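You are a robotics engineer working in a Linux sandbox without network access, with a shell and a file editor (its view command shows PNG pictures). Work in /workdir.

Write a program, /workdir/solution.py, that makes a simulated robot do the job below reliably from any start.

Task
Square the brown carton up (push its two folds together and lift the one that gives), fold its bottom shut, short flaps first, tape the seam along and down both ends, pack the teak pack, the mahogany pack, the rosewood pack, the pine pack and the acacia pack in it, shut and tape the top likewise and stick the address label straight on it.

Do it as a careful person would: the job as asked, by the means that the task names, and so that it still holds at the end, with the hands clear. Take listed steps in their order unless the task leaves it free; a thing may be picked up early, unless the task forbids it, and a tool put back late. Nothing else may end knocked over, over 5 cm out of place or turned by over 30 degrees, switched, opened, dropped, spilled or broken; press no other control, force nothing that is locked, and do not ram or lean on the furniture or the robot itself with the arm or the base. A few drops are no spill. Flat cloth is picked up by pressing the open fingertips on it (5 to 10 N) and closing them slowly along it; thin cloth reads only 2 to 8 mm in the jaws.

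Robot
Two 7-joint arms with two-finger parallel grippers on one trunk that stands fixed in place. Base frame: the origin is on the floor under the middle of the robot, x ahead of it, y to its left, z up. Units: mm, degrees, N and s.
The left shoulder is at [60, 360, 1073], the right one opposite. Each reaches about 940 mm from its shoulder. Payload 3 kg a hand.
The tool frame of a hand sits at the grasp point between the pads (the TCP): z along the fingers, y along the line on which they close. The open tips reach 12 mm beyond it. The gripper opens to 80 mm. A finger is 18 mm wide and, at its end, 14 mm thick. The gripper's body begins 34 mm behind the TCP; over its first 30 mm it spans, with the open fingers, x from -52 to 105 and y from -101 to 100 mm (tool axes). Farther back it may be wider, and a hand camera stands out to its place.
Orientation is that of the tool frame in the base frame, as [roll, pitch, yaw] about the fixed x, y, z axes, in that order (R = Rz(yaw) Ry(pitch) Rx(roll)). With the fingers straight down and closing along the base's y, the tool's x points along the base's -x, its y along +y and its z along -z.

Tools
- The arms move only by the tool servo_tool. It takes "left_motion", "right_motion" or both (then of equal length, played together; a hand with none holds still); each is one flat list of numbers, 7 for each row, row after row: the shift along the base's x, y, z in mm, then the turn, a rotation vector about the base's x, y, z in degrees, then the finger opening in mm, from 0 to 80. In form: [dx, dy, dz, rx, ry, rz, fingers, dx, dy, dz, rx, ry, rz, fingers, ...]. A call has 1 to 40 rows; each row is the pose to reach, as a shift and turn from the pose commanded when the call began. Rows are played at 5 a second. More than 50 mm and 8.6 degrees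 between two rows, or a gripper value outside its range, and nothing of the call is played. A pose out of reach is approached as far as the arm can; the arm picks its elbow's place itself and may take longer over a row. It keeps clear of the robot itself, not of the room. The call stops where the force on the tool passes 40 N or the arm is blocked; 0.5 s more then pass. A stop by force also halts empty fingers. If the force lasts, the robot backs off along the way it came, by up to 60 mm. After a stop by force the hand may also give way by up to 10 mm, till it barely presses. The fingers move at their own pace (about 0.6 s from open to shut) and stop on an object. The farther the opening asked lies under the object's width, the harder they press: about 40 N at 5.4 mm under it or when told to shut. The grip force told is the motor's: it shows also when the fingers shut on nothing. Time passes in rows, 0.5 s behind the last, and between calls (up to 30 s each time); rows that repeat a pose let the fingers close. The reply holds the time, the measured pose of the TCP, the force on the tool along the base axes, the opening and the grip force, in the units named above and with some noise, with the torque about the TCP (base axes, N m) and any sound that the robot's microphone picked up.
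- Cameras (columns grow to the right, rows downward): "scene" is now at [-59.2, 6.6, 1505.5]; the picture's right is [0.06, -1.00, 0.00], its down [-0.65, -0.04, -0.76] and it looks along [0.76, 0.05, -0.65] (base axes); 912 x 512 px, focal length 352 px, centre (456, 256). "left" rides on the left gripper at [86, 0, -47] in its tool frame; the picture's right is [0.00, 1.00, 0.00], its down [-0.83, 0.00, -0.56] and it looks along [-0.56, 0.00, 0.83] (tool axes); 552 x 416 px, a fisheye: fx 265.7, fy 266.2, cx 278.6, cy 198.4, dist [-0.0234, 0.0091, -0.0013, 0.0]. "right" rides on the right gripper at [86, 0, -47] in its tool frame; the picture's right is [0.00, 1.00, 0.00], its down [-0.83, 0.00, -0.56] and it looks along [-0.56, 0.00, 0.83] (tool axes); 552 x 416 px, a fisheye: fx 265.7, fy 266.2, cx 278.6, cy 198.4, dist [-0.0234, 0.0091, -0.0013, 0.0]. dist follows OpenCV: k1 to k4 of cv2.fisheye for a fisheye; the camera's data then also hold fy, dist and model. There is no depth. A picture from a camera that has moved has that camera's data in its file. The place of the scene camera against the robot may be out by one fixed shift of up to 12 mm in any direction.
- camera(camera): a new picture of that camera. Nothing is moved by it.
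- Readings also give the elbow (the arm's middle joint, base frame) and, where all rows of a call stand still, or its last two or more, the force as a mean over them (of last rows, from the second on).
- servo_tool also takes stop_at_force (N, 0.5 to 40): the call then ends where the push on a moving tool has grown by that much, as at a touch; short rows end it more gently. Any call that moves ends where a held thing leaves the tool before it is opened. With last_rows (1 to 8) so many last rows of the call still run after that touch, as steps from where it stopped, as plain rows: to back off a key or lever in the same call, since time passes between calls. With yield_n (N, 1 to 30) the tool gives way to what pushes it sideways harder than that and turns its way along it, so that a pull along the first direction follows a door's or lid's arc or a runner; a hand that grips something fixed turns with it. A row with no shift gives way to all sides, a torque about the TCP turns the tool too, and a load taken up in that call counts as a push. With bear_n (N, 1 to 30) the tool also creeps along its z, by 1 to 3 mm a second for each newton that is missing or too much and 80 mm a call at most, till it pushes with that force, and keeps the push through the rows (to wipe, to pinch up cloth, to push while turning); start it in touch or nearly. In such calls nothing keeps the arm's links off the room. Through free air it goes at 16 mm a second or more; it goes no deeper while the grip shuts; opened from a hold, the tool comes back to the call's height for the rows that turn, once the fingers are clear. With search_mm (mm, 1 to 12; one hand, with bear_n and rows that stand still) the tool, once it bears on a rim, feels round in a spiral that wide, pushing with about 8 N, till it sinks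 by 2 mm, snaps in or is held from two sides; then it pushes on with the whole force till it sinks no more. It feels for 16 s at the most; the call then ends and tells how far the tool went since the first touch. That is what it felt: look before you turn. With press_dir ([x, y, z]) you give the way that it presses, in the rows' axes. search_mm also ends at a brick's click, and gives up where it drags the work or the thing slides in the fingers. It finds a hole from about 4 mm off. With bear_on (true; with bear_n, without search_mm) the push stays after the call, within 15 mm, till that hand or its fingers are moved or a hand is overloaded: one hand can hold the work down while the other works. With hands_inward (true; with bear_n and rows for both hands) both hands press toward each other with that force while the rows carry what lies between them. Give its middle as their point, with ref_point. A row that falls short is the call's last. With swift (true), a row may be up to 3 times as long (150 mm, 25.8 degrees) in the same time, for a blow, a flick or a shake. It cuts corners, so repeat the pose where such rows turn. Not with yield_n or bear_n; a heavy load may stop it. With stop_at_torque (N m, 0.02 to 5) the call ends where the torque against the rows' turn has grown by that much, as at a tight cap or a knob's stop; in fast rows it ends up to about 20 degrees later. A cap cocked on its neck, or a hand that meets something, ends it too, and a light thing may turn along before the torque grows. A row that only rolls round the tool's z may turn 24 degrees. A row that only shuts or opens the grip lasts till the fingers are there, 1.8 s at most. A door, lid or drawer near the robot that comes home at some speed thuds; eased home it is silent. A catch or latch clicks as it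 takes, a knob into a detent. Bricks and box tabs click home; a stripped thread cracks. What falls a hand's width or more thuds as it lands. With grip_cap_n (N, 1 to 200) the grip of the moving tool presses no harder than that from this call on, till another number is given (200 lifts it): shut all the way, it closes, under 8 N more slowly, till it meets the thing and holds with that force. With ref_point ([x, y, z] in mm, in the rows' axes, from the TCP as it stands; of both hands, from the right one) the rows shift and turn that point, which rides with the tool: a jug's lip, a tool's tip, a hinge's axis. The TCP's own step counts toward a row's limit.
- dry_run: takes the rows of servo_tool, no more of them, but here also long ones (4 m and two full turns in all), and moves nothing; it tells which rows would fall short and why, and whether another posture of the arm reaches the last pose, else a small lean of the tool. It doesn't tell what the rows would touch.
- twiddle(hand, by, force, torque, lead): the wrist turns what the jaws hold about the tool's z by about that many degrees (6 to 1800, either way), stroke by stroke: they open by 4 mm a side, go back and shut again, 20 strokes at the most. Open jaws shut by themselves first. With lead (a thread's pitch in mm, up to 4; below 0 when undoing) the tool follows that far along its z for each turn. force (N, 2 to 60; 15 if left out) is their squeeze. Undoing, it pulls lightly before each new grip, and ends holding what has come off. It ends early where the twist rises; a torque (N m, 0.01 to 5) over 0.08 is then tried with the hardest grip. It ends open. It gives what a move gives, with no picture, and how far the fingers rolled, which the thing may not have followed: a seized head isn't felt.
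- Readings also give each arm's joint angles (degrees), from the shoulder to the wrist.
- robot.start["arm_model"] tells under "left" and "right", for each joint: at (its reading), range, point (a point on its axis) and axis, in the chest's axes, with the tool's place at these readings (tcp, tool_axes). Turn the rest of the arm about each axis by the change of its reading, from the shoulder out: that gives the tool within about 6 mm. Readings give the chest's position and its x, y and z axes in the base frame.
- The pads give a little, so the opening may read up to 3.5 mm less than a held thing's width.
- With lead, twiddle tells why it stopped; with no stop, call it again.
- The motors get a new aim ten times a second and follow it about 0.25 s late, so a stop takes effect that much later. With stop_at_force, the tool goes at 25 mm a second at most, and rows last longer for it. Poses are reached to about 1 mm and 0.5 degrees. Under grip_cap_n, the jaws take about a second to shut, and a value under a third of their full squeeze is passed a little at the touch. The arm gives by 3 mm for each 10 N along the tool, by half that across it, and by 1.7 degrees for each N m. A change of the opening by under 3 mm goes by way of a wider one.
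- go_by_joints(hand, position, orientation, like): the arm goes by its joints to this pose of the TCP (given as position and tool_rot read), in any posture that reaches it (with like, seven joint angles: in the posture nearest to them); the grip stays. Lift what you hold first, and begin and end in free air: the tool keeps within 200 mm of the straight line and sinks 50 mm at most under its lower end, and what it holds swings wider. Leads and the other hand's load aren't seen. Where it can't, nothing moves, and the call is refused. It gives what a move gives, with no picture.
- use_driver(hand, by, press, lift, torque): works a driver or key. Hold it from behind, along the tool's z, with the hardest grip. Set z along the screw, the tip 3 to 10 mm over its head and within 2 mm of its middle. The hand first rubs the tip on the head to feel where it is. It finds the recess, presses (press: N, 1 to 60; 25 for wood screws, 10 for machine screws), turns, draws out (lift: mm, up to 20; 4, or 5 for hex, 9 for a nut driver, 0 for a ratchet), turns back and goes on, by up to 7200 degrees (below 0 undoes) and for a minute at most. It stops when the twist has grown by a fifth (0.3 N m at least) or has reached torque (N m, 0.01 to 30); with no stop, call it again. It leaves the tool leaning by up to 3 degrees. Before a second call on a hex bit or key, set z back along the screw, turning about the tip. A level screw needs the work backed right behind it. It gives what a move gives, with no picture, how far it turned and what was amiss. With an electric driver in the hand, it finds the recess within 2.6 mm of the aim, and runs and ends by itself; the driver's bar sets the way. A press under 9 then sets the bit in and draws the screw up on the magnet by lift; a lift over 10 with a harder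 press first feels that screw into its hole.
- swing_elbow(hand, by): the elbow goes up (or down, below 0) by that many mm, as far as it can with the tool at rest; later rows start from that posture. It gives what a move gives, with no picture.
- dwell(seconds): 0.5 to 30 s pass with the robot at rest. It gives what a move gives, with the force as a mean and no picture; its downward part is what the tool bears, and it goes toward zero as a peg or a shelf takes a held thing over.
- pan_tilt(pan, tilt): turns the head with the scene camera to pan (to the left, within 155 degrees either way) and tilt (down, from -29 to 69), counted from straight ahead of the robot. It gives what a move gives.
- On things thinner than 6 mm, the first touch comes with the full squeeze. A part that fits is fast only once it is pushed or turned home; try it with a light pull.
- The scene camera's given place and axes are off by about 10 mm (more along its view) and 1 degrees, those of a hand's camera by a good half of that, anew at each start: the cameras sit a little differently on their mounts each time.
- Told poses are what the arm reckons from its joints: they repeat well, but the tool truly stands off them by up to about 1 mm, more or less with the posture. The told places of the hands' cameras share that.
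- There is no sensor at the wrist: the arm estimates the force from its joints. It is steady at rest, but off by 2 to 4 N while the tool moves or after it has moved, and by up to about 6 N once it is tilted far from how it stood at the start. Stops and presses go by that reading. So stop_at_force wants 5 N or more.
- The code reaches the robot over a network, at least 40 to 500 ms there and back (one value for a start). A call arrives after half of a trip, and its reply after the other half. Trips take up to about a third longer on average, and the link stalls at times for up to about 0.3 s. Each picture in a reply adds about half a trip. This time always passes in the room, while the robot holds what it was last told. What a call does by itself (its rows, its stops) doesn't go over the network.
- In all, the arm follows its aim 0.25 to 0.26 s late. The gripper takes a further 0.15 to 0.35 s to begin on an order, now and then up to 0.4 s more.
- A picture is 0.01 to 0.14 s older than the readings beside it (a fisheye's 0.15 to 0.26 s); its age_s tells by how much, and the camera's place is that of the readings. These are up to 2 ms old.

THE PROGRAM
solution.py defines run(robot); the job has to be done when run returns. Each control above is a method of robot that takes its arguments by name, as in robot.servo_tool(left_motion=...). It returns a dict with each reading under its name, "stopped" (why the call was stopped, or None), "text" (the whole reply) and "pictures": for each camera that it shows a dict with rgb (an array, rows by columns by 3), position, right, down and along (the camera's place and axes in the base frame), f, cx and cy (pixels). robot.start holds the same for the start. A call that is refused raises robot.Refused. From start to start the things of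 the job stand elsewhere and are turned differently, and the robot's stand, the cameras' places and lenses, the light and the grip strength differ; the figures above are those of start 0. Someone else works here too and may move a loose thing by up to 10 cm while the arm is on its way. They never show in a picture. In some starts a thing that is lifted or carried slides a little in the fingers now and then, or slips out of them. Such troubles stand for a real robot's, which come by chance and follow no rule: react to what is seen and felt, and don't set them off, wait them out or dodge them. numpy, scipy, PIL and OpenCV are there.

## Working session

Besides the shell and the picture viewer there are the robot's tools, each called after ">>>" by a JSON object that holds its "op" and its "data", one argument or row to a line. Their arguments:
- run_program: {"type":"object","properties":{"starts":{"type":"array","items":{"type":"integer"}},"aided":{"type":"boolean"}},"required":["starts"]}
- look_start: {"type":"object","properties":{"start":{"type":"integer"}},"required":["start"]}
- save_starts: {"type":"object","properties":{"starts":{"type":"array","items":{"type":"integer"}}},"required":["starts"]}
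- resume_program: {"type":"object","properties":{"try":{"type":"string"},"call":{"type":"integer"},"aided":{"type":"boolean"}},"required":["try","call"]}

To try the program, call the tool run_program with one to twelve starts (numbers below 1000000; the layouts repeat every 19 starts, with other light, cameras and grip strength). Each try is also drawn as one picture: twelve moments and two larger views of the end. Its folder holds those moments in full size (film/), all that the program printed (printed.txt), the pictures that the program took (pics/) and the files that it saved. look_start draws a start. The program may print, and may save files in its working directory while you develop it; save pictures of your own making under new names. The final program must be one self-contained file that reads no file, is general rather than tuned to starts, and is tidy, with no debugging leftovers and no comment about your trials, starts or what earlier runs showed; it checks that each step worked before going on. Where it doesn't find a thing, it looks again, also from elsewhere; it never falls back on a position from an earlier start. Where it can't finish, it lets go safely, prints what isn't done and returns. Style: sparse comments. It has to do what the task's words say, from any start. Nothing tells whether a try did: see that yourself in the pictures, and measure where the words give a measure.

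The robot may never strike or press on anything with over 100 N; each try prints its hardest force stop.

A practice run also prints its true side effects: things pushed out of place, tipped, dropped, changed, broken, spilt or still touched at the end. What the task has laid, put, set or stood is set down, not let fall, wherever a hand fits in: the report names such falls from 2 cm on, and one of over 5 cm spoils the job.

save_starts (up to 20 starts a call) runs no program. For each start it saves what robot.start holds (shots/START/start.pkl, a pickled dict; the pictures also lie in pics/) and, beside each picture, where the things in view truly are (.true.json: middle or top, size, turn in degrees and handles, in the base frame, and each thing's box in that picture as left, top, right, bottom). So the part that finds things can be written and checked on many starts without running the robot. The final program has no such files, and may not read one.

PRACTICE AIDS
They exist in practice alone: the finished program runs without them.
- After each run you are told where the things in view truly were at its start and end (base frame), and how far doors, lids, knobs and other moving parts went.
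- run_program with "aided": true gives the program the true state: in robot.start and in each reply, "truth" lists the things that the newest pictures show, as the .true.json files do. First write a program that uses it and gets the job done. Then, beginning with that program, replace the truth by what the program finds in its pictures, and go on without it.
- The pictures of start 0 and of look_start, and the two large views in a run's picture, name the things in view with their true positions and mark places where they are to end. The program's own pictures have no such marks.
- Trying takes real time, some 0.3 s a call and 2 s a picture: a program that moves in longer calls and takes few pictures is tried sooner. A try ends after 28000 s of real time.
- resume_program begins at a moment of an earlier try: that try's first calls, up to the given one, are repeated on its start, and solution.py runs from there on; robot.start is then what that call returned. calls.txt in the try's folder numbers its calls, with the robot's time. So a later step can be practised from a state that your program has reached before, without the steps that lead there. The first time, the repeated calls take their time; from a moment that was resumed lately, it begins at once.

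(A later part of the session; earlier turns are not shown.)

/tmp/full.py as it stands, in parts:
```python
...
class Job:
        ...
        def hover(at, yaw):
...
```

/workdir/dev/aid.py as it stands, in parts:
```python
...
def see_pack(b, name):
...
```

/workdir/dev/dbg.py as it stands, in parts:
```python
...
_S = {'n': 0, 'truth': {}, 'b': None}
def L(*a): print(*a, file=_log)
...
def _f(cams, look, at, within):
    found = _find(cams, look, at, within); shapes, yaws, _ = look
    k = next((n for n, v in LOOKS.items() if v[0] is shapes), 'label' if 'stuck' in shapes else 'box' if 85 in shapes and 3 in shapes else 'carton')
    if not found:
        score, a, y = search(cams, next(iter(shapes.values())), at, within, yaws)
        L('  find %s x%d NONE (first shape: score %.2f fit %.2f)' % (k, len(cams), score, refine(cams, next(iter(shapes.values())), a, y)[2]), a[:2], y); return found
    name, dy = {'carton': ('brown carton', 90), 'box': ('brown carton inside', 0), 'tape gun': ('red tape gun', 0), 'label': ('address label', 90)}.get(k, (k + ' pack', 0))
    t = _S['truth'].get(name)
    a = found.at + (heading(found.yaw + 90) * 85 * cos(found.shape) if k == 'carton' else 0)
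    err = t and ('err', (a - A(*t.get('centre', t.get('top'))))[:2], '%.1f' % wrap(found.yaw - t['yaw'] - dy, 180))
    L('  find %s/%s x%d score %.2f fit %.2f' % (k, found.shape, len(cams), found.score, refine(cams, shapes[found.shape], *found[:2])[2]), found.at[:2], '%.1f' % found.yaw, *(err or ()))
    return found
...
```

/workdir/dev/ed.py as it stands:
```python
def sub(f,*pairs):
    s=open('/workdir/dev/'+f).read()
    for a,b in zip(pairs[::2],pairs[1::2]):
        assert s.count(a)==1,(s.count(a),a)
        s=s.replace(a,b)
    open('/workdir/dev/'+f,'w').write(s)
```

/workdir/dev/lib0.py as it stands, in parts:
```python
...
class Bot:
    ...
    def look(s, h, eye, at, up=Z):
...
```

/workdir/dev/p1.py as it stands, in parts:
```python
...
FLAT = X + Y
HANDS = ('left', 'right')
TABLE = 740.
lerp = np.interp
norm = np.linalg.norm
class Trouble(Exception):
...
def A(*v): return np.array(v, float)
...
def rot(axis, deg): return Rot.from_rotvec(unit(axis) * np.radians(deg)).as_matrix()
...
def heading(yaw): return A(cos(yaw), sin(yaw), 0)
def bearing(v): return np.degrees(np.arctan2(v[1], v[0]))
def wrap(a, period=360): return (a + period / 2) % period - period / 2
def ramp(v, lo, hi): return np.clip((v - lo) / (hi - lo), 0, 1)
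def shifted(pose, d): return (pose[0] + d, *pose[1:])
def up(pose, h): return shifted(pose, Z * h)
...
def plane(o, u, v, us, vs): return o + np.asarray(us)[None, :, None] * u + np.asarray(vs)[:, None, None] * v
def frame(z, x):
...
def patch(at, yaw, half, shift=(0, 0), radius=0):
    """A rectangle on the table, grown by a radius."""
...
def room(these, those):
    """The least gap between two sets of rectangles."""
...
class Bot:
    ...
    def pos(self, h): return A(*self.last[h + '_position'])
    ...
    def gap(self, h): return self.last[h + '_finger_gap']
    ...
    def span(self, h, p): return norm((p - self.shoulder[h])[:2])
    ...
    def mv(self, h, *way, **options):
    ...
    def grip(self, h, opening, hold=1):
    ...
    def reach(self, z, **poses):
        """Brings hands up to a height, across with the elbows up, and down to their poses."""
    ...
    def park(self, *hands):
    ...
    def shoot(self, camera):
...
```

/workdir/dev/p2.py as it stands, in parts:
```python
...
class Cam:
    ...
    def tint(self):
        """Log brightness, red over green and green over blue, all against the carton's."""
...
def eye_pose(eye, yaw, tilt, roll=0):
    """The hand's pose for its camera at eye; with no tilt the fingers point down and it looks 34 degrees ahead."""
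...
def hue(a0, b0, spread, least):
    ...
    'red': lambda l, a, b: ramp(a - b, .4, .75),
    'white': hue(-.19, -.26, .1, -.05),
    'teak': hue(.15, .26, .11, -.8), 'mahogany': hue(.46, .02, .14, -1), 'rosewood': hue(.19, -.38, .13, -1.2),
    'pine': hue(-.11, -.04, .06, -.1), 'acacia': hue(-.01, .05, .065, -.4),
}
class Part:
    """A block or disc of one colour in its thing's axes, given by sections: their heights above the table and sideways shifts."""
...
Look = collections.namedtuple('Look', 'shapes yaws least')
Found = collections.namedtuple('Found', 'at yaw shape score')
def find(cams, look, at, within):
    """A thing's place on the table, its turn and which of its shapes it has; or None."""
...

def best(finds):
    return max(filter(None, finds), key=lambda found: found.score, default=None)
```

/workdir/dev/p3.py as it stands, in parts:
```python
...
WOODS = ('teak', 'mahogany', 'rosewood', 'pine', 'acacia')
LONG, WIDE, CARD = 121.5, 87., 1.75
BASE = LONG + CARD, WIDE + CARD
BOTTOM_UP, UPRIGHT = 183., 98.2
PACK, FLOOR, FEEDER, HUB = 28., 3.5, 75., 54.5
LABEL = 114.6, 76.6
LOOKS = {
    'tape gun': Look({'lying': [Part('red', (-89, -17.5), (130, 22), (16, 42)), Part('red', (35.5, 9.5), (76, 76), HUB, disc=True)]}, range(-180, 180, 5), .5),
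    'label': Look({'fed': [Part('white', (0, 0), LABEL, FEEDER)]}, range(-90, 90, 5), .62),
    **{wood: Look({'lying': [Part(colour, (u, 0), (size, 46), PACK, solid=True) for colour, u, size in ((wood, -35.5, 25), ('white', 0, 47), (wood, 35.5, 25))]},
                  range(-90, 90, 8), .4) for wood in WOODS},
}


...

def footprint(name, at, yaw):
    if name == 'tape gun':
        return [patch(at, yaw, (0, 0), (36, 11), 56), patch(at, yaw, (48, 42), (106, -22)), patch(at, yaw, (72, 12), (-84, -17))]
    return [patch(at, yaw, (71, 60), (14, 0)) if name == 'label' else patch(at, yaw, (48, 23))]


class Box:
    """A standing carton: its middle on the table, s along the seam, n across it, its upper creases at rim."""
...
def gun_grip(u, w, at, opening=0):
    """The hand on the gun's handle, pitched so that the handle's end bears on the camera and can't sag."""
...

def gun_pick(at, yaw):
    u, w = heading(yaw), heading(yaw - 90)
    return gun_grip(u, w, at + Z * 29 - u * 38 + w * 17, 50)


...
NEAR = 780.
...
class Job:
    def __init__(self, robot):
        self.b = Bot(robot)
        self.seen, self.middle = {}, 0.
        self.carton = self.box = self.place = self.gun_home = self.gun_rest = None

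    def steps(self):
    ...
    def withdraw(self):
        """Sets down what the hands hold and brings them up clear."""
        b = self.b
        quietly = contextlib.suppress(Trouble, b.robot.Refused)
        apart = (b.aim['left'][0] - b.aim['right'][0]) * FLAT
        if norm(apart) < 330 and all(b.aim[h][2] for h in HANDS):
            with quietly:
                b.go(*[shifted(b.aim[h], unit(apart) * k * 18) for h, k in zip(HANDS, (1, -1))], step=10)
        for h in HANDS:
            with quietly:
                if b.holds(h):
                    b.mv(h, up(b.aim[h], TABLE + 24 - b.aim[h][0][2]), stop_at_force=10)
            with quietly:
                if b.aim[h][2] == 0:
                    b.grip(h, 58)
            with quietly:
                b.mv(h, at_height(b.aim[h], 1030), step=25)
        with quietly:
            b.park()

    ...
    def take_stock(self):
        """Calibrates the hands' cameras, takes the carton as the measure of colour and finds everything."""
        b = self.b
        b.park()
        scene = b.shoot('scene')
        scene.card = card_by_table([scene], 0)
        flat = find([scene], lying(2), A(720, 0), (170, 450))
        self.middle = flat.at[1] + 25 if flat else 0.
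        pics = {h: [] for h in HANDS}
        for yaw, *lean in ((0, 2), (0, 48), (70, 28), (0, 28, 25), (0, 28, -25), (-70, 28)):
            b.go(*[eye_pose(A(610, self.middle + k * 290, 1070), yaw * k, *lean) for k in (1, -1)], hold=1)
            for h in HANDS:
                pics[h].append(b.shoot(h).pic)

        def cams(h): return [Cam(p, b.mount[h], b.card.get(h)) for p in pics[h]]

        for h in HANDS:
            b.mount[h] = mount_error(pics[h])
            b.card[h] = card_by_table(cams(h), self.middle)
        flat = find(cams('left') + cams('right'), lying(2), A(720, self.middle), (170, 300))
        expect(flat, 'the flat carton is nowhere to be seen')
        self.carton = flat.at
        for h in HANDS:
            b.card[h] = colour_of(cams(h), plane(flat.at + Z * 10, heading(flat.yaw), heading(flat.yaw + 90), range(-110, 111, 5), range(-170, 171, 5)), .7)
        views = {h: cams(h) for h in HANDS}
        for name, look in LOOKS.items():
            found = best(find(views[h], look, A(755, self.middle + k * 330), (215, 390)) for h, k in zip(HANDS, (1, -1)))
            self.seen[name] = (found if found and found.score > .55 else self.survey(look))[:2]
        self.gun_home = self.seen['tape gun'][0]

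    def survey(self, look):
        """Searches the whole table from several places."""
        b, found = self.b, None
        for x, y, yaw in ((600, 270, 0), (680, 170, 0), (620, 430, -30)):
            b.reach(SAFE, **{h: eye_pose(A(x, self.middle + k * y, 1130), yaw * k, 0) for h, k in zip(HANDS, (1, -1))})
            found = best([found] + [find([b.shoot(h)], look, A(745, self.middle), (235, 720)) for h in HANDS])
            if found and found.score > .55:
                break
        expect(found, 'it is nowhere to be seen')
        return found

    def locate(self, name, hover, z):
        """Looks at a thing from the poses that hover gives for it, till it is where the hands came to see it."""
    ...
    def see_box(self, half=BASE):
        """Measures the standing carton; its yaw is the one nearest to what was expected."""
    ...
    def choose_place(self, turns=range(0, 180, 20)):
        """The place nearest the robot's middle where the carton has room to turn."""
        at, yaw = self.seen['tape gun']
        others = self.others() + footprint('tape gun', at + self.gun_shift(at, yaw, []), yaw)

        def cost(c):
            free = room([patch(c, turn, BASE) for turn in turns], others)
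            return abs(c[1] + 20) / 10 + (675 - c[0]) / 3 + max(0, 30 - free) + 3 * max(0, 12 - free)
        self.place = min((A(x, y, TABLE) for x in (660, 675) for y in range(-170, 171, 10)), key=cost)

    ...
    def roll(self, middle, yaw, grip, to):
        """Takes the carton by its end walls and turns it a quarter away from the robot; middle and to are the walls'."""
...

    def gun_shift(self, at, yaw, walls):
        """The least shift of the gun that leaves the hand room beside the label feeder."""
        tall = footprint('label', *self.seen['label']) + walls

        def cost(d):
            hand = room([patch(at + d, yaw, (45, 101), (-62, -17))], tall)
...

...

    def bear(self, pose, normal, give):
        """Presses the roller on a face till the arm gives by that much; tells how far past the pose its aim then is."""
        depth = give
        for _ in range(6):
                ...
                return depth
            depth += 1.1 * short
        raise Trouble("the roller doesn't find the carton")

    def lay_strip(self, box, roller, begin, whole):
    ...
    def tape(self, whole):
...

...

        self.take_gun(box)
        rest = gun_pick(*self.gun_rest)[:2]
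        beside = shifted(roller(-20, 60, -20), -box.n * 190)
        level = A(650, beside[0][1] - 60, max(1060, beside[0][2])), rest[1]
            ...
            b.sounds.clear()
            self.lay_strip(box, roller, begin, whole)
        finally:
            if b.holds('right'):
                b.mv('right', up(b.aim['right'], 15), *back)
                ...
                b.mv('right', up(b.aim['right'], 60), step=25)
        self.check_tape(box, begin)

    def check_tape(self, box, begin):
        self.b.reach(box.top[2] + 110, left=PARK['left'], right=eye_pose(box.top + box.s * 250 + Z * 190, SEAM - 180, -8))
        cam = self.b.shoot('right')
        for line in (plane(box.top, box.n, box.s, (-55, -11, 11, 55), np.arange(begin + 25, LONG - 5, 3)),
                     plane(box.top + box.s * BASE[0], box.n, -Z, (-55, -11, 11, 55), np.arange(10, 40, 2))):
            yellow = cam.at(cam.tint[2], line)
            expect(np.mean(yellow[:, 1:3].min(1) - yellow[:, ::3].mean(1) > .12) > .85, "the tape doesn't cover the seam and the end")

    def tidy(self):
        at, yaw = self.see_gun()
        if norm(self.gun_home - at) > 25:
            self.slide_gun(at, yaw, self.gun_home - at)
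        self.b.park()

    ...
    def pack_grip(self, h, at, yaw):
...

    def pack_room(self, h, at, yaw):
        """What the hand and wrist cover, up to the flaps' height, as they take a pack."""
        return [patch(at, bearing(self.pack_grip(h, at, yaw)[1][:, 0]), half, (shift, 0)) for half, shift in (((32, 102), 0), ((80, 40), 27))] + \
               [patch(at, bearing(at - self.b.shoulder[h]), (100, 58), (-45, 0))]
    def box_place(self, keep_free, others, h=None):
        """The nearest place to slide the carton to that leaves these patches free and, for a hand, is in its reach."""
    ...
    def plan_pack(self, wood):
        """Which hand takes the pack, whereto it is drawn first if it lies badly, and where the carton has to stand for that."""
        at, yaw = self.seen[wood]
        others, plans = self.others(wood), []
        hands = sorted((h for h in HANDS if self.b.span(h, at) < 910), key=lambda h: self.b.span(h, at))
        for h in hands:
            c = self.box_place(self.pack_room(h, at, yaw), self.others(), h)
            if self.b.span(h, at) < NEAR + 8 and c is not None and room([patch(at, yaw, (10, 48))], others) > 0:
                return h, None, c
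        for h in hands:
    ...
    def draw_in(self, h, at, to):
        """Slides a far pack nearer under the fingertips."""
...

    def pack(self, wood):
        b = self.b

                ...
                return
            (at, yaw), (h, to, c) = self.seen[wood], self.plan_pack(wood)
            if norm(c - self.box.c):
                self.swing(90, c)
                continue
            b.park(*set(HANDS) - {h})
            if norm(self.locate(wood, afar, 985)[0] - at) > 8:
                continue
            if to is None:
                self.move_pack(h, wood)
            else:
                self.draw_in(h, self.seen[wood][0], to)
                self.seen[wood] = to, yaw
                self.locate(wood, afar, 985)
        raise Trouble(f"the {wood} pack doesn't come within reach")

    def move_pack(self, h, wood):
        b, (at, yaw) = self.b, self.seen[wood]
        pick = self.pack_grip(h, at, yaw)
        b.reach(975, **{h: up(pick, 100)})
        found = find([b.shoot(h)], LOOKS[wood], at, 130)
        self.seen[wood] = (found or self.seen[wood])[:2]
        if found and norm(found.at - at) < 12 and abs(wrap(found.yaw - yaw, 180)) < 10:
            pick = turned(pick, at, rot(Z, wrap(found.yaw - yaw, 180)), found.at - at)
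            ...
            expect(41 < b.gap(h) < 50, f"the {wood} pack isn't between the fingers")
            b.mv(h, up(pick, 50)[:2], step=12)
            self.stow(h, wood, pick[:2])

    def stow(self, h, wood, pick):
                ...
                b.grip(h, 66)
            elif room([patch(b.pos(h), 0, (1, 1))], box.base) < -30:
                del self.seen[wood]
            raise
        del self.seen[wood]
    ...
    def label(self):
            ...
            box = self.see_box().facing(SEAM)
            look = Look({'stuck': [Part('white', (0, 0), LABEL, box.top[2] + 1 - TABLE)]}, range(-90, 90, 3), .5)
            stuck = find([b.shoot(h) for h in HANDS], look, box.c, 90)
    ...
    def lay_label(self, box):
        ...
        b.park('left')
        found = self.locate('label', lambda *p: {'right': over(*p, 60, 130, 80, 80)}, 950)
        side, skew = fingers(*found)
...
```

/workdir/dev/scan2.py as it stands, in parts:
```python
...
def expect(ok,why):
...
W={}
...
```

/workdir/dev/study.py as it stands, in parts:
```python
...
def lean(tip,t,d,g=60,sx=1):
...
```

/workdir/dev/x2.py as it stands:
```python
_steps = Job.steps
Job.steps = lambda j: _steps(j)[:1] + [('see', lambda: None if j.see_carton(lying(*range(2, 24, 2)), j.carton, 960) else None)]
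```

```bash
cd /workdir/dev; cp p2.py p2.b3; cat > e1.py <<'E'
from ed import sub
sub('p2.py', """    'white': hue(-.19, -.26, .1, -.05),
""", """    'white': hue(-.19, -.26, .1, -.05),
    'pale': lambda l, a, b: ramp(.5 * a + .87 * b, -.08, -.2) * ramp(l, -.45, -.1),
""")
sub('p3.py',
"""LOOKS = {
    'tape gun': Look({'lying': [Part('red', (-89, -17.5), (130, 22), (16, 42)), Part('red', (35.5, 9.5), (76, 76), HUB, disc=True)]}, range(-180, 180, 5), .5),
    'label': Look({'fed': [Part('white', (0, 0), LABEL, FEEDER)]}, range(-90, 90, 5), .62),
    **{wood: Look({'lying': [Part(colour, (u, 0), (size, 46), PACK, solid=True) for colour, u, size in ((wood, -35.5, 25), ('white', 0, 47), (wood, 35.5, 25))]},
                  range(-90, 90, 8), .4) for wood in WOODS},
}
""",
"""STANDING = {'on edge': 46, 'on end': 96}


def banded(wood, width, height):
    return [Part(colour, (u, 0), (size, width), height, solid=True) for colour, u, size in ((wood, -35.5, 25), ('white', 0, 47), (wood, 35.5, 25))]


LOOKS = {
    'tape gun': Look({'lying': [Part('red', (-89, -17.5), (130, 22), (16, 42)), Part('red', (35.5, 9.5), (76, 76), HUB, disc=True)]}, range(-180, 180, 5), .5),
    'label': Look({'fed': [Part('white', (0, 0), LABEL, FEEDER)]}, range(-90, 90, 5), .62),
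    **{wood: Look({'lying': banded(wood, 46, PACK)}, range(-90, 90, 8), .4) for wood in WOODS},
}
FALLEN = {
    'tape gun': [LOOKS['tape gun'], Look({'flipped': [Part('red', (-98, 17.5), (112, 22), (8, 30)), Part('red', (35, -36), (52, 18), 52)]}, range(-180, 180, 5), .55)],
    **{wood: [Look({'lying': banded(wood, 46, PACK), 'on edge': banded(wood, PACK, 46)}, range(-90, 90, 8), .4),
              Look({'on end': [Part(wood, (0, 0), (46, PACK), (72, 96))]}, range(-90, 90, 8), .55)] for wood in WOODS},
}
""",
"""def footprint(name, at, yaw):
    if name == 'tape gun':
        return [patch(at, yaw, (0, 0), (36, 11), 56), patch(at, yaw, (48, 42), (106, -22)), patch(at, yaw, (72, 12), (-84, -17))]
    return [patch(at, yaw, (71, 60), (14, 0)) if name == 'label' else patch(at, yaw, (48, 23))]
""",
"""def footprint(name, at, yaw, shape='lying', *_):
    if name == 'tape gun':
        k = 1 if shape == 'lying' else -1
        return [patch(at, yaw, (0, 0), (36, 11 * k), 56), patch(at, yaw, (48, 42), (106, -22 * k)), patch(at, yaw, (72, 12), (-84, -17 * k))]
    return [patch(at, yaw, (71, 60), (14, 0)) if name == 'label' else patch(at, yaw, (48, 23))]


def on_gun(gun, u, v, z):
    return gun.at + rot(Z, gun.yaw) @ A(u, v if gun.shape == 'lying' else -v, z)
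""",
"""        self.seen, self.middle = {}, 0.
        self.carton = self.box = self.place = self.gun_home = self.gun_rest = None
""",
"""        self.seen, self.fallen, self.middle = {}, set(), 0.
        self.carton = self.box = self.place = self.gun_home = self.gun_rest = self.strip_cut = None
""",
"""            self.seen[name] = (found if found and found.score > .55 else self.survey(look))[:2]
        self.gun_home = self.seen['tape gun'][0]

    def survey(self, look):
""", """            self.seen[name] = found if found and found.score > .55 else self.survey(look)
        self.gun_home = self.seen['tape gun'].at

    def survey(self, *looks):
""",
"""[find([b.shoot(h)], look, A(745, self.middle), (235, 720)) for h in HANDS])""", """[find_any([b.shoot(h)], looks, A(745, self.middle), (235, 720)) for h in HANDS])""",
"""        b = self.b
        for _ in range(5):
            at, yaw = self.seen[name]
            poses = hover(at, yaw)
            b.reach(z, **poses)
            found = find([b.shoot(h) for h in poses], LOOKS[name], at, 130)
            self.seen[name] = (found or self.survey(LOOKS[name]))[:2]
            if found and norm(found.at - at) < 15 and abs(wrap(found.yaw - yaw, 180)) < 15:
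                return found[:2]
""", """        b, looks = self.b, FALLEN[name] if name in self.fallen else [LOOKS[name]]
        for _ in range(5):
            at, yaw, *_ = self.seen[name]
            poses = hover(at, yaw)
            b.reach(z, **poses)
            found = find_any([b.shoot(h) for h in poses], looks, at, 130)
            self.seen[name] = found or self.survey(*looks)
            if found and norm(found.at - at) < 15 and abs(wrap(found.yaw - yaw, 180)) < 15:
                return found
""",
"""        at, yaw = self.seen['tape gun']
        others = self.others() + footprint('tape gun', at + self.gun_shift(at, yaw, []), yaw)
""", """        gun = self.seen['tape gun']
        others = self.others() + footprint('tape gun', gun.at + self.gun_shift(gun, []), *gun[1:])
""")
s = open('p3.py').read()
a = s.index("    def gun_shift("); z = s.index("    def bear(")
s = s[:a] + '''    def lean(self, h, at):
        """The tilt of the fingers away from the shoulder that brings a far point within reach."""
        return rot(np.cross(at - self.b.shoulder[h], Z), lerp(self.b.span(h, at), [770, 870], [0, 28]))

    def awry(self, gun):
        return gun.shape == 'flipped' or abs(wrap(gun.yaw - bearing(gun.at - self.b.shoulder['right']))) > 80

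    def gun_shift(self, gun, walls):
        """The least shift of the gun that leaves the hand room on its handle."""
        tall = footprint('label', *self.seen['label']) + walls
        hand = on_gun(gun, -140 if self.awry(gun) else -62, -17, 0)

        def cost(d):
            free = room([patch(hand + d, gun.yaw, (45, 101))], tall) + (0 if d.any() else 4)
            beyond = max(0, self.b.span('right', hand + d) - NEAR) + max(0, 590 - (gun.at + d)[0])
            return norm(d) + 6 * (max(0, 8 - free) + beyond) + 9 * max(0, 5 - room(footprint('tape gun', gun.at + d, *gun[1:]), tall)) * d.any()
        return min((heading(gun.yaw + t) * d for t in range(0, 360, 30) for d in range(0, 101, 10)), key=cost)

    def see_gun(self):
        def behind(at, yaw):
            out = bearing(at - self.b.shoulder['right'])
            yaw = out + np.clip(wrap(yaw - out), -60, 60)
            return {'right': eye_pose(at - heading(yaw) * max(125, self.b.span('right', at) - 680) + Z * 235, yaw, 0)}
        return self.locate('tape gun', behind, 950)

    def slide_gun(self, gun, by):
        """Slides the gun under the fingertips, which press on the middle of its roll."""
        b, hub = self.b, on_gun(gun, 35.5, 9.5, HUB if gun.shape == 'lying' else HUB + 4)
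        out = bearing(hub - b.shoulder['right'])
        turn = max(range(-75, 76, 25), key=lambda t: min(15, room([patch(p, out + t, (75, 101), (-25, 0)) for p in (hub, hub + by)], self.box.base)) - abs(t) / 10)
        R = self.lean('right', max(hub, hub + by, key=lambda p: b.span('right', p))) @ frame(-Z, -heading(out + turn))
        pose = hub + Z * A(9, 32, 0) @ np.abs(R[2]) * Z - R[:, 2] * 12, R, 36
        b.reach(950, right=up(pose, 60))
        b.mv('right', up(pose, 8), step=25)
        depth = self.bear(pose, Z, 4.5)
        b.mv('right', shifted(pose, by - Z * depth), step=6, hold=1)
        b.mv('right', shifted(pose, by + Z * 60), step=25)
        self.seen['tape gun'] = gun._replace(at=gun.at + by)

    def right_gun(self, gun):
        """Lifts the gun by its handle's end, so that it swings down in a light grip, turns it and lays it down hub up."""
        b, length = self.b, 292
        to = Found(A(640, self.gun_home[1], TABLE), 0, 'lying', 1)
        to = to._replace(at=to.at + self.gun_shift(to, self.box.base))
        nose, Q = on_gun(to, length - 140, -17.5, 0), rot(Z, 180 * (gun.shape == 'flipped') - gun.yaw)
        end = on_gun(gun, -140, -17.5, 29 if gun.shape == 'lying' else 17)
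        R = min((frame(-Z, heading(gun.yaw + k)) for k in (0, 180)), key=lambda R: max(abs(b.roll('right', p) + 45) for p in ((end, R), (nose + Z * length, Q @ R))))
        b.reach(950, right=(end + Z * 50, R, 50))
        b.mv('right', (end, R), hold=1, stop_at_force=15)
        try:
            b.mv('right', (None, None, 0), hold=6, grip_cap_n=12)
            expect(18 < b.gap('right') < 26, "the gun's handle isn't between the fingers")
            b.mv('right', (on_gun(gun, -90, -17.5, 200),), (on_gun(gun, -40, -17.5, length + 25),), step=15)
            b.mv('right', (nose - X * 60 + Z * (length + 25),), step=15)
            b.mv('right', (None, Q @ R), turn=6)
            b.mv('right', *[(nose + rot(Y, -t) @ A(29 * ramp(t, 5, 45), 0, length), rot(Y, lerp(t, [10, 90], [-25, 0])) @ Q @ R) for t in range(10, 91, 5)], step=12, hold=1)
            b.grip('right', 50)
        finally:
            b.mv('right', (None,), grip_cap_n=200)
        self.seen['tape gun'] = to

    def ready_gun(self):
        """Sees to it that the gun lies hub up, with room for the hand."""
        for tries in range(6, -1, -1):
            gun = self.see_gun()
            by = self.gun_shift(gun, self.box.base)
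            if by.any() and tries > 1:
                self.slide_gun(gun, by * 1.1)
            elif self.awry(gun) and tries:
                self.right_gun(gun)
            else:
                expect(not self.awry(gun), "the gun doesn't lie as it should")
                return gun

    def take_gun(self):
        b, gun = self.b, self.ready_gun()
        self.gun_rest = self.gun_rest or gun
        self.fallen.add('tape gun')
        b.reach(950, right=up(gun_pick(gun), 45))
        b.mv('right', gun_pick(gun), hold=1, stop_at_force=15)
        b.grip('right', 0, hold=3)
        if not 18 < b.gap('right') < 26:
            b.grip('right', 60)
            raise Trouble("the gun's handle isn't between the fingers")

''' + s[z:]
open('p3.py', 'w').write(s)
sub('p3.py',
"""def gun_pick(at, yaw):
    u, w = heading(yaw), heading(yaw - 90)
    return gun_grip(u, w, at + Z * 29 - u * 38 + w * 17, 50)
""", """def gun_pick(gun):
    return gun_grip(heading(gun.yaw), heading(gun.yaw - 90), on_gun(gun, -38, -17, 29), 50)
""",
"pose = hub + Z * A(9, 32, 0) @ np.abs(R[2]) * Z - R[:, 2] * 12, R, 36", "pose = hub + Z * (A(9, 32, 0) @ np.abs(R[2])) - R[:, 2] * 12, R, 36",
"""raise Trouble("the roller doesn't find the carton")""", """raise Trouble("the hand doesn't feel what it should bear on")""",
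'''"""Presses the roller on a face till''', '''"""Presses the right hand on a face till''',
"""        self.take_gun(box)
        rest = gun_pick(*self.gun_rest)[:2]
""", """        if self.strip_cut and self.taped(box, begin):
            return
        self.take_gun()
        rest = gun_pick(self.gun_rest)[:2]
""",
"""            self.lay_strip(box, roller, begin, whole)
""", """            self.lay_strip(box, roller, begin, whole)
            self.strip_cut = True
""",
"""        self.check_tape(box, begin)

    def check_tape(self, box, begin):
        self.b.reach""", """        expect(self.taped(box, begin), "the tape doesn't cover the seam and the end")

    def taped(self, box, begin):
        self.strip_cut = False
        self.b.reach""",
"""        for line in (plane(box.top, box.n, box.s, (-55, -11, 11, 55), np.arange(begin + 25, LONG - 5, 3)),
                     plane(box.top + box.s * BASE[0], box.n, -Z, (-55, -11, 11, 55), np.arange(10, 40, 2))):
            yellow = cam.at(cam.tint[2], line)
            expect(np.mean(yellow[:, 1:3].min(1) - yellow[:, ::3].mean(1) > .12) > .85, "the tape doesn't cover the seam and the end")

    def tidy(self):
        at, yaw = self.see_gun()
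        if norm(self.gun_home - at) > 25:
            self.slide_gun(at, yaw, self.gun_home - at)
""", """        lines = (plane(box.top, box.n, box.s, (-55, -11, 11, 55), np.arange(begin + 25, LONG - 5, 3)),
                 plane(box.top + box.s * BASE[0], box.n, -Z, (-55, -11, 11, 55), np.arange(10, 40, 2)))
        return all(np.mean(yellow[:, 1:3].min(1) - yellow[:, ::3].mean(1) > .12) > .85 for line in lines for yellow in [cam.at(cam.tint[2], line)])

    def tidy(self):
        gun = self.see_gun()
        if self.awry(gun):
            gun = self.ready_gun()
        if norm(self.gun_home - gun.at) > 25:
            self.slide_gun(gun, self.gun_home - gun.at)
""",
"""    def pack_room(self, h, at, yaw):""", """    def pack_room(self, h, at, yaw, more=0):""",
"(((32, 102), 0), ((80, 40), 27))]", "(((32, 102 + more), 0), ((80, 40 + more), 27))]",
"""        at, yaw = self.seen[wood]
        others, plans = self.others(wood), []
""", """        at, yaw, shape, _ = self.seen[wood]
        others, plans = self.others(wood), []
""",
"""            c = self.box_place(self.pack_room(h, at, yaw), self.others(), h)
            if self.b.span(h, at) < NEAR + 8 and c is not None and room([patch(at, yaw, (10, 48))], others) > 0:
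""", """            c = self.box_place(self.pack_room(h, at, yaw, 40 * (shape in STANDING)), self.others(), h)
            if c is not None and (shape in STANDING or self.b.span(h, at) < NEAR + 8 and room([patch(at, yaw, (10, 48))], others) > 0):
""",
"""    def pack(self, wood):
""", """    def topple(self, h, wood):
        \"\"\"Pushes a standing pack over, to the side with more room.\"\"\"
        b, (at, yaw, shape, _) = self.b, self.seen[wood]
        height, R = STANDING[shape], self.lean(h, at) @ self.pack_grip(h, at, yaw)[1]

        def free(side):
            lands = at + side * (14 + height / 2)
            return min(room([patch(lands, yaw, (48, height / 2))], self.others(wood) + self.box.base), lands[0] - 600, NEAR - b.span(h, lands) + 60)
        side = max((heading(yaw + 90), heading(yaw - 90)), key=free)

        def tip(a, z): return at + side * a + Z * (height + z) - R[:, 2] * 12, R, 0

        b.reach(985, **{h: tip(-40, 30)})
        b.mv(h, tip(-40, -13), tip(-28, -13), tip(14, 0), step=6)
        b.mv(h, tip(0, 100))
        self.seen[wood] = Found(at + side * (14 + height / 2), yaw + 90 * (shape == 'on end'), 'lying', 1)

    def pack(self, wood):
""",
"""            (at, yaw), (h, to, c) = self.seen[wood], self.plan_pack(wood)
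""", """            before, (h, to, c) = self.seen[wood], self.plan_pack(wood)
""",
"""            if norm(self.locate(wood, afar, 985)[0] - at) > 8:
                continue
            if to is None:
                self.move_pack(h, wood)
            else:
                self.draw_in(h, self.seen[wood][0], to)
                self.seen[wood] = to, yaw
                self.locate(wood, afar, 985)
""", """            found = self.locate(wood, afar, 985)
            if norm(found.at - before.at) > 8 or found.shape != before.shape:
                continue
            if found.shape in STANDING:
                self.topple(h, wood)
            elif to is None:
                self.move_pack(h, wood)
            else:
                self.draw_in(h, found.at, to)
                self.seen[wood] = found._replace(at=to)
                self.locate(wood, afar, 985)
""",
"""        b, (at, yaw) = self.b, self.seen[wood]
        pick""", """        b, (at, yaw, *_) = self.b, self.seen[wood]
        pick""",
"""        self.seen[wood] = (found or self.seen[wood])[:2]
""", """        self.seen[wood] = found or self.seen[wood]
""",
"[Part('white', (0, 0), LABEL, box.top[2] + 1 - TABLE)]}, range(-90, 90, 3), .5)", "[Part('pale', (0, 0), LABEL, box.top[2] + 1 - TABLE)]}, range(-90, 90, 3), .6)",
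"130, 80, 80)}, 950)", "130, 80, 80)}, 950)[:2]",
)
sub('p2.py', """def best(finds):""", """def find_any(cams, looks, at, within):
    return next(filter(None, (find(cams, look, at, within) for look in looks)), None)


def best(finds):""")
E
python3 e1.py; cat scan2.py | head -90
```

```text
# mock scan of the whole Job with stubbed perception (dev only)
import sys; sys.path.insert(0,'/workdir/dev')
from mock import Mock
import pickle
for f in ('p1','p2','p3'): exec(open('/workdir/dev/%s.py'%f).read())
np.set_printoptions(precision=0, suppress=True, linewidth=200)
LAY=pickle.load(open('/workdir/dev/layouts.pkl','rb'))
def margins(m,i0=0):
    w={}
    for t,q in m.trace[i0:]:
        for h in HANDS:
            a=m.arm[h]; d=np.minimum(q[h]-a.lo,a.hi-q[h]); d[3]=min(q[h][3]-30,174-q[h][3])
            if d.min()<w.get(h,(99,))[0]: w[h]=(int(d.min()),'q%d'%(d.argmin()+1))
    return w
_expect=expect
def expect(ok,why):
    if 'out of reach' in why: _expect(ok,why)
class C: pic=None; card=None; tint=[0,0,0]
C.at=lambda s,im,P: np.zeros(P.shape[:2])
Bot.shoot=lambda b,c: C()
Bot.holds=lambda b,h: b.aim[h][2]==0
Bot.gap=lambda b,h: 22
Job.bear=lambda j,pose,n,g: (j.b.mv('right',shifted(pose,-n*g),step=3,hold=2),g)[1]
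mount_error=lambda p: np.zeros(6); card_by_table=colour_of=lambda *a: None; Cam=lambda *a: None
W={}
_sq,_lf=Job.squeeze_folds,Job.lift_fold
def sq(j,o,yaw): _sq(j,o,yaw); W['t']=REST; W['o']=o-heading(yaw+90)*170*(cos(2)-cos(10))
def lf(j,o,yaw,t): _lf(j,o,yaw,t); W['t']=92; W['o']=j.carton
Job.squeeze_folds,Job.lift_fold=sq,lf
REST=49
def find(cams,look,at,within):
    shapes=look[0]; j=W['job']; name=next((n for n,v in LOOKS.items() if v[0] is shapes),None)
    if name is None:
        if 'stuck' in shapes:
            W['stuck']=not W.get('stuck',True)
            if not W['stuck']: return None
        if 'stuck' in shapes or 3 in shapes and 85 in shapes: return Found(j.box.c,j.box.yaw,0,.7)
        yaw=W['lay']['flat carton'][1]
        return Found(W['o']-heading(yaw+90)*85*cos(W['t']),yaw,W['t'],.7)
    return Found(*(j.seen[name] if name in j.seen else W['lay'][name]),0,.7)
def scan(n,only=None,verbose=False):
    m=Mock(n); j=Job(m); W['job']=j; lay=W['lay']={k:(A(v[0][0],v[0][1],TABLE),v[1]) for k,v in LAY[n].items()}
    if 'tape gun' not in lay: lay['tape gun']=(A(739,-276,TABLE),-7) if n==0 else (A(750,lay['flat carton'][0][1]-370,TABLE),0)
    W['t']=2; W['o']=lay['flat carton'][0]
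    out=[]; W['m']=m; W['spans']=[]
    for name,step,*a in j.steps():
        i0,b0,t0=len(m.trace),len(m.bad),m.t
        try: step(*a)
        except Trouble as e: out.append('%s TROUBLE %s'%(name,e)); j.seen.pop(a[0] if a else '',None)
        W['spans'].append((name,i0,len(m.trace)))
        w=margins(m,i0); low={h:v for h,v in w.items() if v[0]<6}
        if low or len(m.bad)>b0 or verbose: out.append('  %s %.0fs %s %s'%(name,m.t-t0,low,m.bad[b0:b0+1]+m.bad[-1:] if len(m.bad)>b0 else ''))
    print('L%d t=%.0f place'%(n,m.t),j.place[:2]); print('\n'.join(out)); sys.stdout.flush()
if __name__=='__main__':
    for n in map(int,sys.argv[1:]): scan(n,verbose=len(sys.argv)==2)
```

```bash
cd /workdir/dev; cat > e1.py <<'E'
from ed import sub
sub('p3.py',
"""    def pack(self, wood):
        b = self.b

        def afar(at, _):
            out = bearing(at - b.shoulder[h])
            return {h: eye_pose(at - heading(out) * max(110, b.span(h, at) - 660) + Z * 310, out, 0)}

        self.see_box()
""", """    def see_pack(self, h, wood):
        def afar(at, _):
            out = bearing(at - self.b.shoulder[h])
            return {h: eye_pose(at - heading(out) * max(110, self.b.span(h, at) - 660) + Z * 310, out, 0)}

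        self.b.park(*set(HANDS) - {h})
        return self.locate(wood, afar, 985)

    def pack(self, wood):
        b = self.b
        self.see_box()
        if wood in self.fallen and wood in self.seen:
            self.see_pack(min(HANDS, key=lambda h: b.span(h, self.seen[wood].at)), wood)
""",
"""            b.park(*set(HANDS) - {h})
            found = self.locate(wood, afar, 985)
""", """            found = self.see_pack(h, wood)
""",
"                self.locate(wood, afar, 985)\n", "                self.see_pack(h, wood)\n",
"""            b.mv(h, up(pick, 50)[:2], step=12)
""", """            self.fallen.add(wood)
            b.mv(h, up(pick, 50)[:2], step=12)
""",
"""            elif room([patch(b.pos(h), 0, (1, 1))], box.base) < -30:
                del self.seen[wood]
""", """            else:
                self.seen[wood] = self.seen[wood]._replace(at=(b.pos(h) * .7 + pick[0] * .3) * FLAT + Z * TABLE)
""")
sub('scan2.py', """    return Found(*(j.seen[name] if name in j.seen else W['lay'][name]),0,.7)""",
"""    return j.seen[name] if name in j.seen else Found(*W['lay'][name],'lying',.7)""",
"""    shapes=look[0]; j=W['job']; name=next((n for n,v in LOOKS.items() if v[0] is shapes),None)
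""", """    shapes=look[0]; j=W['job']; name=next((n for n,v in LOOKS.items() if v[0] is shapes),None) or next((n for n,v in FALLEN.items() if v[0][0] is shapes),None)
""")
sub('dbg.py', "k = next((n for n, v in LOOKS.items() if v[0] is shapes), 'label'", "k = next((n for n, v in [*LOOKS.items(), *[(n, l) for n, ls in FALLEN.items() for l in ls]] if v[0] is shapes), 'label'")
E
python3 e1.py; (python3 scan2.py 0 1 2 3 4 5 6 7 8 9 > s1.txt 2>&1 &  python3 scan2.py 10 11 12 13 14 15 16 17 18 > s2.txt 2>&1; wait); cat s1.txt s2.txt | cut -c1-220
```

```text
L0 t=1300 place [675. -20.]

L1 t=1338 place [675.  60.]

L2 t=1363 place [675.  10.]

L3 t=1347 place [675. -20.]

L4 t=1311 place [675. -20.]

L5 t=1332 place [675. -20.]

L6 t=1367 place [675. -20.]

L7 t=1339 place [675.  40.]
  stand it bottom up 23s {'left': (0, 'q2')} 
L8 t=1402 place [675. -20.]

L9 t=1406 place [675. -10.]

L10 t=1459 place [675. -20.]

L11 t=1522 place [675. -20.]
  tape the bottom's seam and one end 115s {'right': (4, 'q4')} 
  tape the bottom's other end 79s {'right': (4, 'q4')} 
L12 t=1361 place [675. -20.]

L13 t=1433 place [675.  70.]
  tape the top's seam and one end 96s {'left': (1, 'q7')} 
L14 t=1420 place [675. -20.]

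L15 t=1308 place [675. -20.]

L16 t=1394 place [675. -20.]

L17 t=1352 place [675. -20.]

L18 t=1366 place [675. -20.]
```

```bash
cd /workdir/dev; python3 - <<'E'
import textwrap
s=open('p3.py').read()
f=textwrap.dedent(s[s.index("    def right_gun("):s.index("    def ready_gun(")])
f=f.replace('def right_gun','def wrong_gun').replace("180 * (gun.shape == 'flipped')","180").replace("A(29 * ramp","A(19 * ramp").replace("self.seen['tape gun'] = to","self.seen['tape gun'] = to._replace(at=to.at-Y*35)")
open('x2.py','w').write(f+'''
def tell(j, name):
    t = _S['truth'].get(name); L('TRUE', t and (t['centre'], t['yaw'], t['tilt']))
def exp(j, b):
    j.take_stock()
    j.box = Box(j.carton, 90, UPRIGHT); j.box.base = [patch(j.carton, 90, (200, 140))]
    j.fallen.add('tape gun')
    def gun_test():
        gun = j.see_gun()
        by = j.gun_shift(gun._replace(yaw=gun.yaw), j.box.base)
        j.awry = lambda g: True
        by = j.gun_shift(gun, j.box.base)
        del j.awry
        if by.any(): j.slide_gun(gun, by * 1.1); gun = j.see_gun()
        wrong_gun(j, gun)
        j.see_gun(); tell(j, 'red tape gun')
        j.ready_gun(); tell(j, 'red tape gun')
    def pack_test():
        j.box.base = [patch(j.carton, 90, (20, 20))]
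        wood = min(WOODS, key=lambda w: b.span('left', j.seen[w].at) - 3 * min(60, room([patch(*j.seen[w][:2], (70, 60))], j.others(w))))
        j.fallen.add(wood)
        for edge in (0, 1):
            p = j.see_pack('left', wood)
            _, R, _ = j.pack_grip('left', p.at, p.yaw)
            x, y = R[:, 0], R[:, 1]
            grip = p.at + x * 30 + Z * 19
            R0, R1 = R @ rot(Y, -32), R @ rot(Y, 58)
            if R0[2, 0] < 0: R0, R1 = R @ rot(Y, 32), R @ rot(Y, -58)
            Q = R1 @ R0.T
            grip = p.at + x * (30 * np.sign((Q @ x)[2])) + Z * 19
            b.reach(950, left=(grip + Z * 60, R0, 66)); b.mv('left', (grip,), step=10); b.grip('left', 0, hold=3)
            b.mv('left', (p.at + Z * 130,), (p.at + Z * 130, R1), step=20); b.mv('left', (p.at + Z * 79,), step=6); b.grip('left', 70); b.mv('left', (p.at + Z * 200,), step=20)
            p = j.see_pack('left', wood); tell(j, wood + ' pack')
            if edge:
                j.seen[wood] = p._replace(yaw=p.yaw + 90, at=p.at)
                j.topple('left', wood); p = j.see_pack('left', wood); tell(j, wood + ' pack')
            if p.shape in STANDING:
                j.topple('left', wood); j.see_pack('left', wood); tell(j, wood + ' pack')
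    for t in (gun_test, pack_test):
        try: t()
        except Trouble as e:
            L('TROUBLE', e); print(e); j.withdraw()
''')
E
python3 mkr.py - - x2.py
```

```text
(no output)
```

>>> {"op": "run_program", "data": {
  "starts": [402,404,414],
  "aided": true
}}

```text
start 402: the program ran to its end; ended at 244 s after 135 calls; force stops 0; side effects: none; picture: runs/065_start402/film.png
truly, at the start (base frame, mm): teak pack middle [639.0, 352.0, 754.0], turned -6.0 degrees; brown carton inside top [678.0, 110.0, 828.0], turned -94.0 degrees; mahogany pack middle [659.0, 476.0, 754.0], turned -8.0 degrees; rosewood pack middle [923.0, 191.0, 754.0], turned -125.0 degrees; pine pack middle [894.0, 432.0, 754.0], turned 85.0 degrees; acacia pack middle [755.0, 384.0, 754.0], turned 93.0 degrees; address label middle [638.0, -445.0, 815.0], turned -101.0 degrees; brown carton back bottom flap middle [616.0, -55.0, 752.0], turned to 0.0 degrees (shut 90.0, open 0.0); brown carton right bottom flap middle [617.0, -91.0, 745.0], turned to -0.0 degrees (shut 90.0, open 0.0); brown carton back wall middle [710.0, -62.0, 752.0], turned to 178.0 degrees (shut 90.0, open 0.0); brown carton front bottom flap middle [629.0, 114.0, 742.0], turned to 0.0 degrees (shut 90.0, open 0.0); brown carton back top flap middle [803.0, -69.0, 752.0], turned to 0.0 degrees (shut 90.0, open 0.0); red tape gun middle [767.0, -266.0, 769.0], turned 7.0 degrees; brown carton left bottom flap middle [635.0, 149.0, 749.0], turned to 0.0 degrees (shut 90.0, open 0.0)
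truly, at the end (base frame, mm): brown carton middle [722.0, 107.0, 742.0], turned -94.0 degrees; teak pack middle [592.0, 357.0, 788.0], turned -97.0 degrees; brown carton inside top [678.0, 110.0, 828.0], turned -94.0 degrees; mahogany pack middle [659.0, 476.0, 754.0], turned -8.0 degrees; rosewood pack middle [923.0, 191.0, 754.0], turned -125.0 degrees; pine pack middle [894.0, 432.0, 754.0], turned 85.0 degrees; acacia pack middle [755.0, 384.0, 754.0], turned 93.0 degrees; address label middle [638.0, -445.0, 815.0], turned -101.0 degrees; label feeder middle [664.0, -451.0, 777.0], turned -101.0 degrees; red tape gun middle [588.0, -291.0, 769.0], turned 0.0 degrees
truly, parts that move: brown carton back bottom flap turns from 90 (shut) to 0 (open) degrees: 0 at the start, 0 to 0 on the way, 0 at the end; brown carton right bottom flap turns from 90 (shut) to 0 (open) degrees: -0 at the start, -0 to -0 on the way, -0 at the end; brown carton back wall turns from 90 (shut) to 0 (open) degrees: 178 at the start, 178 to 178 on the way, 178 at the end; brown carton front bottom flap turns from 90 (shut) to 0 (open) degrees: 0 at the start, 0 to 0 on the way, 0 at the end; brown carton back top flap turns from 90 (shut) to 0 (open) degrees: 0 at the start, 0 to 0 on the way, 0 at the end; brown carton left bottom flap turns from 90 (shut) to 0 (open) degrees: 0 at the start, 0 to 0 on the way, 0 at the end; brown carton left wall turns from 90 (shut) to 0 (open) degrees: 2 at the start, 2 to 2 on the way, 2 at the end; brown carton left top flap turns from 90 (shut) to 0 (open) degrees: 0 at the start, 0 to 0 on the way, 0 at the end
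a pose is out of reach

start 404: the program ran to its end; ended at 274 s after 154 calls; force stops 0; side effects: none; picture: runs/065_start404/film.png
truly, at the start (base frame, mm): brown carton middle [730.0, 65.0, 742.0], turned -90.0 degrees; teak pack middle [605.0, 280.0, 754.0], turned -86.0 degrees; brown carton inside top [685.0, 65.0, 828.0], turned -90.0 degrees; mahogany pack middle [594.0, 399.0, 754.0], turned 38.0 degrees; rosewood pack middle [734.0, 265.0, 754.0], turned 15.0 degrees; pine pack middle [894.0, 352.0, 754.0], turned -127.0 degrees; acacia pack middle [697.0, 413.0, 754.0], turned -74.0 degrees; address label middle [725.0, -465.0, 815.0], turned -90.0 degrees; brown carton back bottom flap middle [636.0, -105.0, 752.0], turned to 0.0 degrees (shut 90.0, open 0.0); brown carton right bottom flap middle [640.0, -140.0, 745.0], turned to -0.0 degrees (shut 90.0, open 0.0); brown carton front bottom flap middle [636.0, 65.0, 742.0], turned to 0.0 degrees (shut 90.0, open 0.0); brown carton left bottom flap middle [640.0, 100.0, 749.0], turned to 0.0 degrees (shut 90.0, open 0.0); brown carton back wall middle [730.0, -105.0, 752.0], turned to 178.0 degrees (shut 90.0, open 0.0); brown carton left wall middle [730.0, 100.0, 749.0], turned to 2.0 degrees (shut 90.0, open 0.0); brown carton back top flap middle [824.0, -105.0, 752.0], turned to 0.0 degrees (shut 90.0, open 0.0); red tape gun middle [744.0, -313.0, 769.0], turned 5.0 degrees
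truly, at the end (base frame, mm): teak pack middle [684.0, 191.0, 759.0], turned 0.0 degrees; brown carton inside top [685.0, 60.0, 828.0], turned -90.0 degrees; mahogany pack middle [594.0, 400.0, 754.0], turned 38.0 degrees; rosewood pack middle [734.0, 265.0, 754.0], turned 15.0 degrees; pine pack middle [894.0, 352.0, 754.0], turned -127.0 degrees; acacia pack middle [697.0, 413.0, 754.0], turned -74.0 degrees; address label middle [725.0, -465.0, 815.0], turned -90.0 degrees; brown carton left bottom flap middle [639.0, 94.0, 748.0], turned to 0.3 degrees (shut 90.0, open 0.0); brown carton left wall middle [729.0, 95.0, 749.0], turned to 2.0 degrees (shut 90.0, open 0.0); brown carton front bottom flap middle [636.0, 59.0, 742.0], turned to 0.0 degrees (shut 90.0, open 0.0); brown carton left top flap middle [819.0, 96.0, 749.0], turned to 0.0 degrees (shut 90.0, open 0.0); brown carton front top flap middle [823.0, 61.0, 742.0], turned to 0.1 degrees (shut 90.0, open 0.0); brown carton back bottom flap middle [637.0, -111.0, 752.0], turned to 0.0 degrees (shut 90.0, open 0.0); brown carton back wall middle [731.0, -110.0, 752.0], turned to 178.0 degrees (shut 90.0, open 0.0); brown carton back top flap middle [825.0, -109.0, 752.0], turned to 0.0 degrees (shut 90.0, open 0.0); brown carton right bottom flap middle [641.0, -146.0, 745.0], turned to -0.0 degrees (shut 90.0, open 0.0)
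truly, parts that move: brown carton back bottom flap turns from 90 (shut) to 0 (open) degrees: 0 at the start, 0 to 0 on the way, 0 at the end; brown carton right bottom flap turns from 90 (shut) to 0 (open) degrees: -0 at the start, -0 to -0 on the way, -0 at the end; brown carton front bottom flap turns from 90 (shut) to 0 (open) degrees: 0 at the start, -0.2 to 0 on the way, 0 at the end; brown carton left bottom flap turns from 90 (shut) to 0 (open) degrees: 0 at the start, 0 to 0.5 on the way, 0.3 at the end; brown carton back wall turns from 90 (shut) to 0 (open) degrees: 178 at the start, 178 to 178 on the way, 178 at the end; brown carton left wall turns from 90 (shut) to 0 (open) degrees: 2 at the start, 2 to 2 on the way, 2 at the end; brown carton back top flap turns from 90 (shut) to 0 (open) degrees: 0 at the start, 0 to 0 on the way, 0 at the end; brown carton right wall turns from 90 (shut) to 0 (open) degrees: 2 at the start, 2 to 2 on the way, 2 at the end

start 414: the program ran to its end; ended at 185 s after 111 calls; force stops 0; side effects: none; picture: runs/065_start414/film.png
truly, at the start (base frame, mm): brown carton middle [667.0, 157.0, 742.0], turned -83.0 degrees; teak pack middle [632.0, 587.0, 754.0], turned -43.0 degrees; brown carton inside top [623.0, 152.0, 828.0], turned -83.0 degrees; mahogany pack middle [608.0, 383.0, 754.0], turned 141.0 degrees; rosewood pack middle [722.0, 421.0, 754.0], turned 78.0 degrees; pine pack middle [825.0, 380.0, 754.0], turned -109.0 degrees; acacia pack middle [893.0, 241.0, 754.0], turned -54.0 degrees; address label middle [661.0, -381.0, 815.0], turned -128.0 degrees; brown carton back wall middle [688.0, -11.0, 752.0], turned to 178.0 degrees (shut 90.0, open 0.0); brown carton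 back bottom flap middle [595.0, -23.0, 752.0], turned to 0.0 degrees (shut 90.0, open 0.0); brown carton right bottom flap middle [603.0, -57.0, 745.0], turned to -0.0 degrees (shut 90.0, open 0.0); brown carton back top flap middle [781.0, 0.0, 752.0], turned to 0.0 degrees (shut 90.0, open 0.0); brown carton front bottom flap middle [574.0, 146.0, 742.0], turned to 0.0 degrees (shut 90.0, open 0.0); brown carton left wall middle [663.0, 192.0, 749.0], turned to 2.0 degrees (shut 90.0, open 0.0); brown carton front top flap middle [760.0, 169.0, 742.0], turned to 0.0 degrees (shut 90.0, open 0.0); brown carton left bottom flap middle [574.0, 181.0, 749.0], turned to 0.0 degrees (shut 90.0, open 0.0)
truly, at the end (base frame, mm): brown carton middle [667.0, 157.0, 742.0], turned -83.0 degrees; teak pack middle [696.0, 611.0, 763.0], turned 46.0 degrees; brown carton inside top [623.0, 152.0, 828.0], turned -83.0 degrees; mahogany pack middle [608.0, 383.0, 754.0], turned 141.0 degrees; rosewood pack middle [722.0, 421.0, 754.0], turned 78.0 degrees; pine pack middle [825.0, 380.0, 754.0], turned -109.0 degrees; acacia pack middle [893.0, 241.0, 754.0], turned -54.0 degrees; address label middle [661.0, -381.0, 815.0], turned -128.0 degrees; label feeder middle [682.0, -396.0, 777.0], turned -128.0 degrees; core veneer middle [689.0, 955.0, 759.0], turned -89.0 degrees; face veneer middle [607.0, 954.0, 759.0], turned -91.0 degrees; long stick board middle [730.0, 955.0, 749.0], turned -90.0 degrees; face veneer middle [771.0, 958.0, 759.0], turned -90.0 degrees
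truly, parts that move: brown carton back wall turns from 90 (shut) to 0 (open) degrees: 178 at the start, 178 to 178 on the way, 178 at the end; brown carton back bottom flap turns from 90 (shut) to 0 (open) degrees: 0 at the start, 0 to 0 on the way, 0 at the end; brown carton right bottom flap turns from 90 (shut) to 0 (open) degrees: -0 at the start, -0 to -0 on the way, -0 at the end; brown carton back top flap turns from 90 (shut) to 0 (open) degrees: 0 at the start, 0 to 0 on the way, 0 at the end; brown carton front bottom flap turns from 90 (shut) to 0 (open) degrees: 0 at the start, 0 to 0 on the way, 0 at the end; brown carton left wall turns from 90 (shut) to 0 (open) degrees: 2 at the start, 2 to 2 on the way, 2 at the end; brown carton front top flap turns from 90 (shut) to 0 (open) degrees: 0 at the start, 0 to 0 on the way, 0 at the end; brown carton left bottom flap turns from 90 (shut) to 0 (open) degrees: 0 at the start, 0 to 0 on the way, 0 at the end
a pose is out of reach
```

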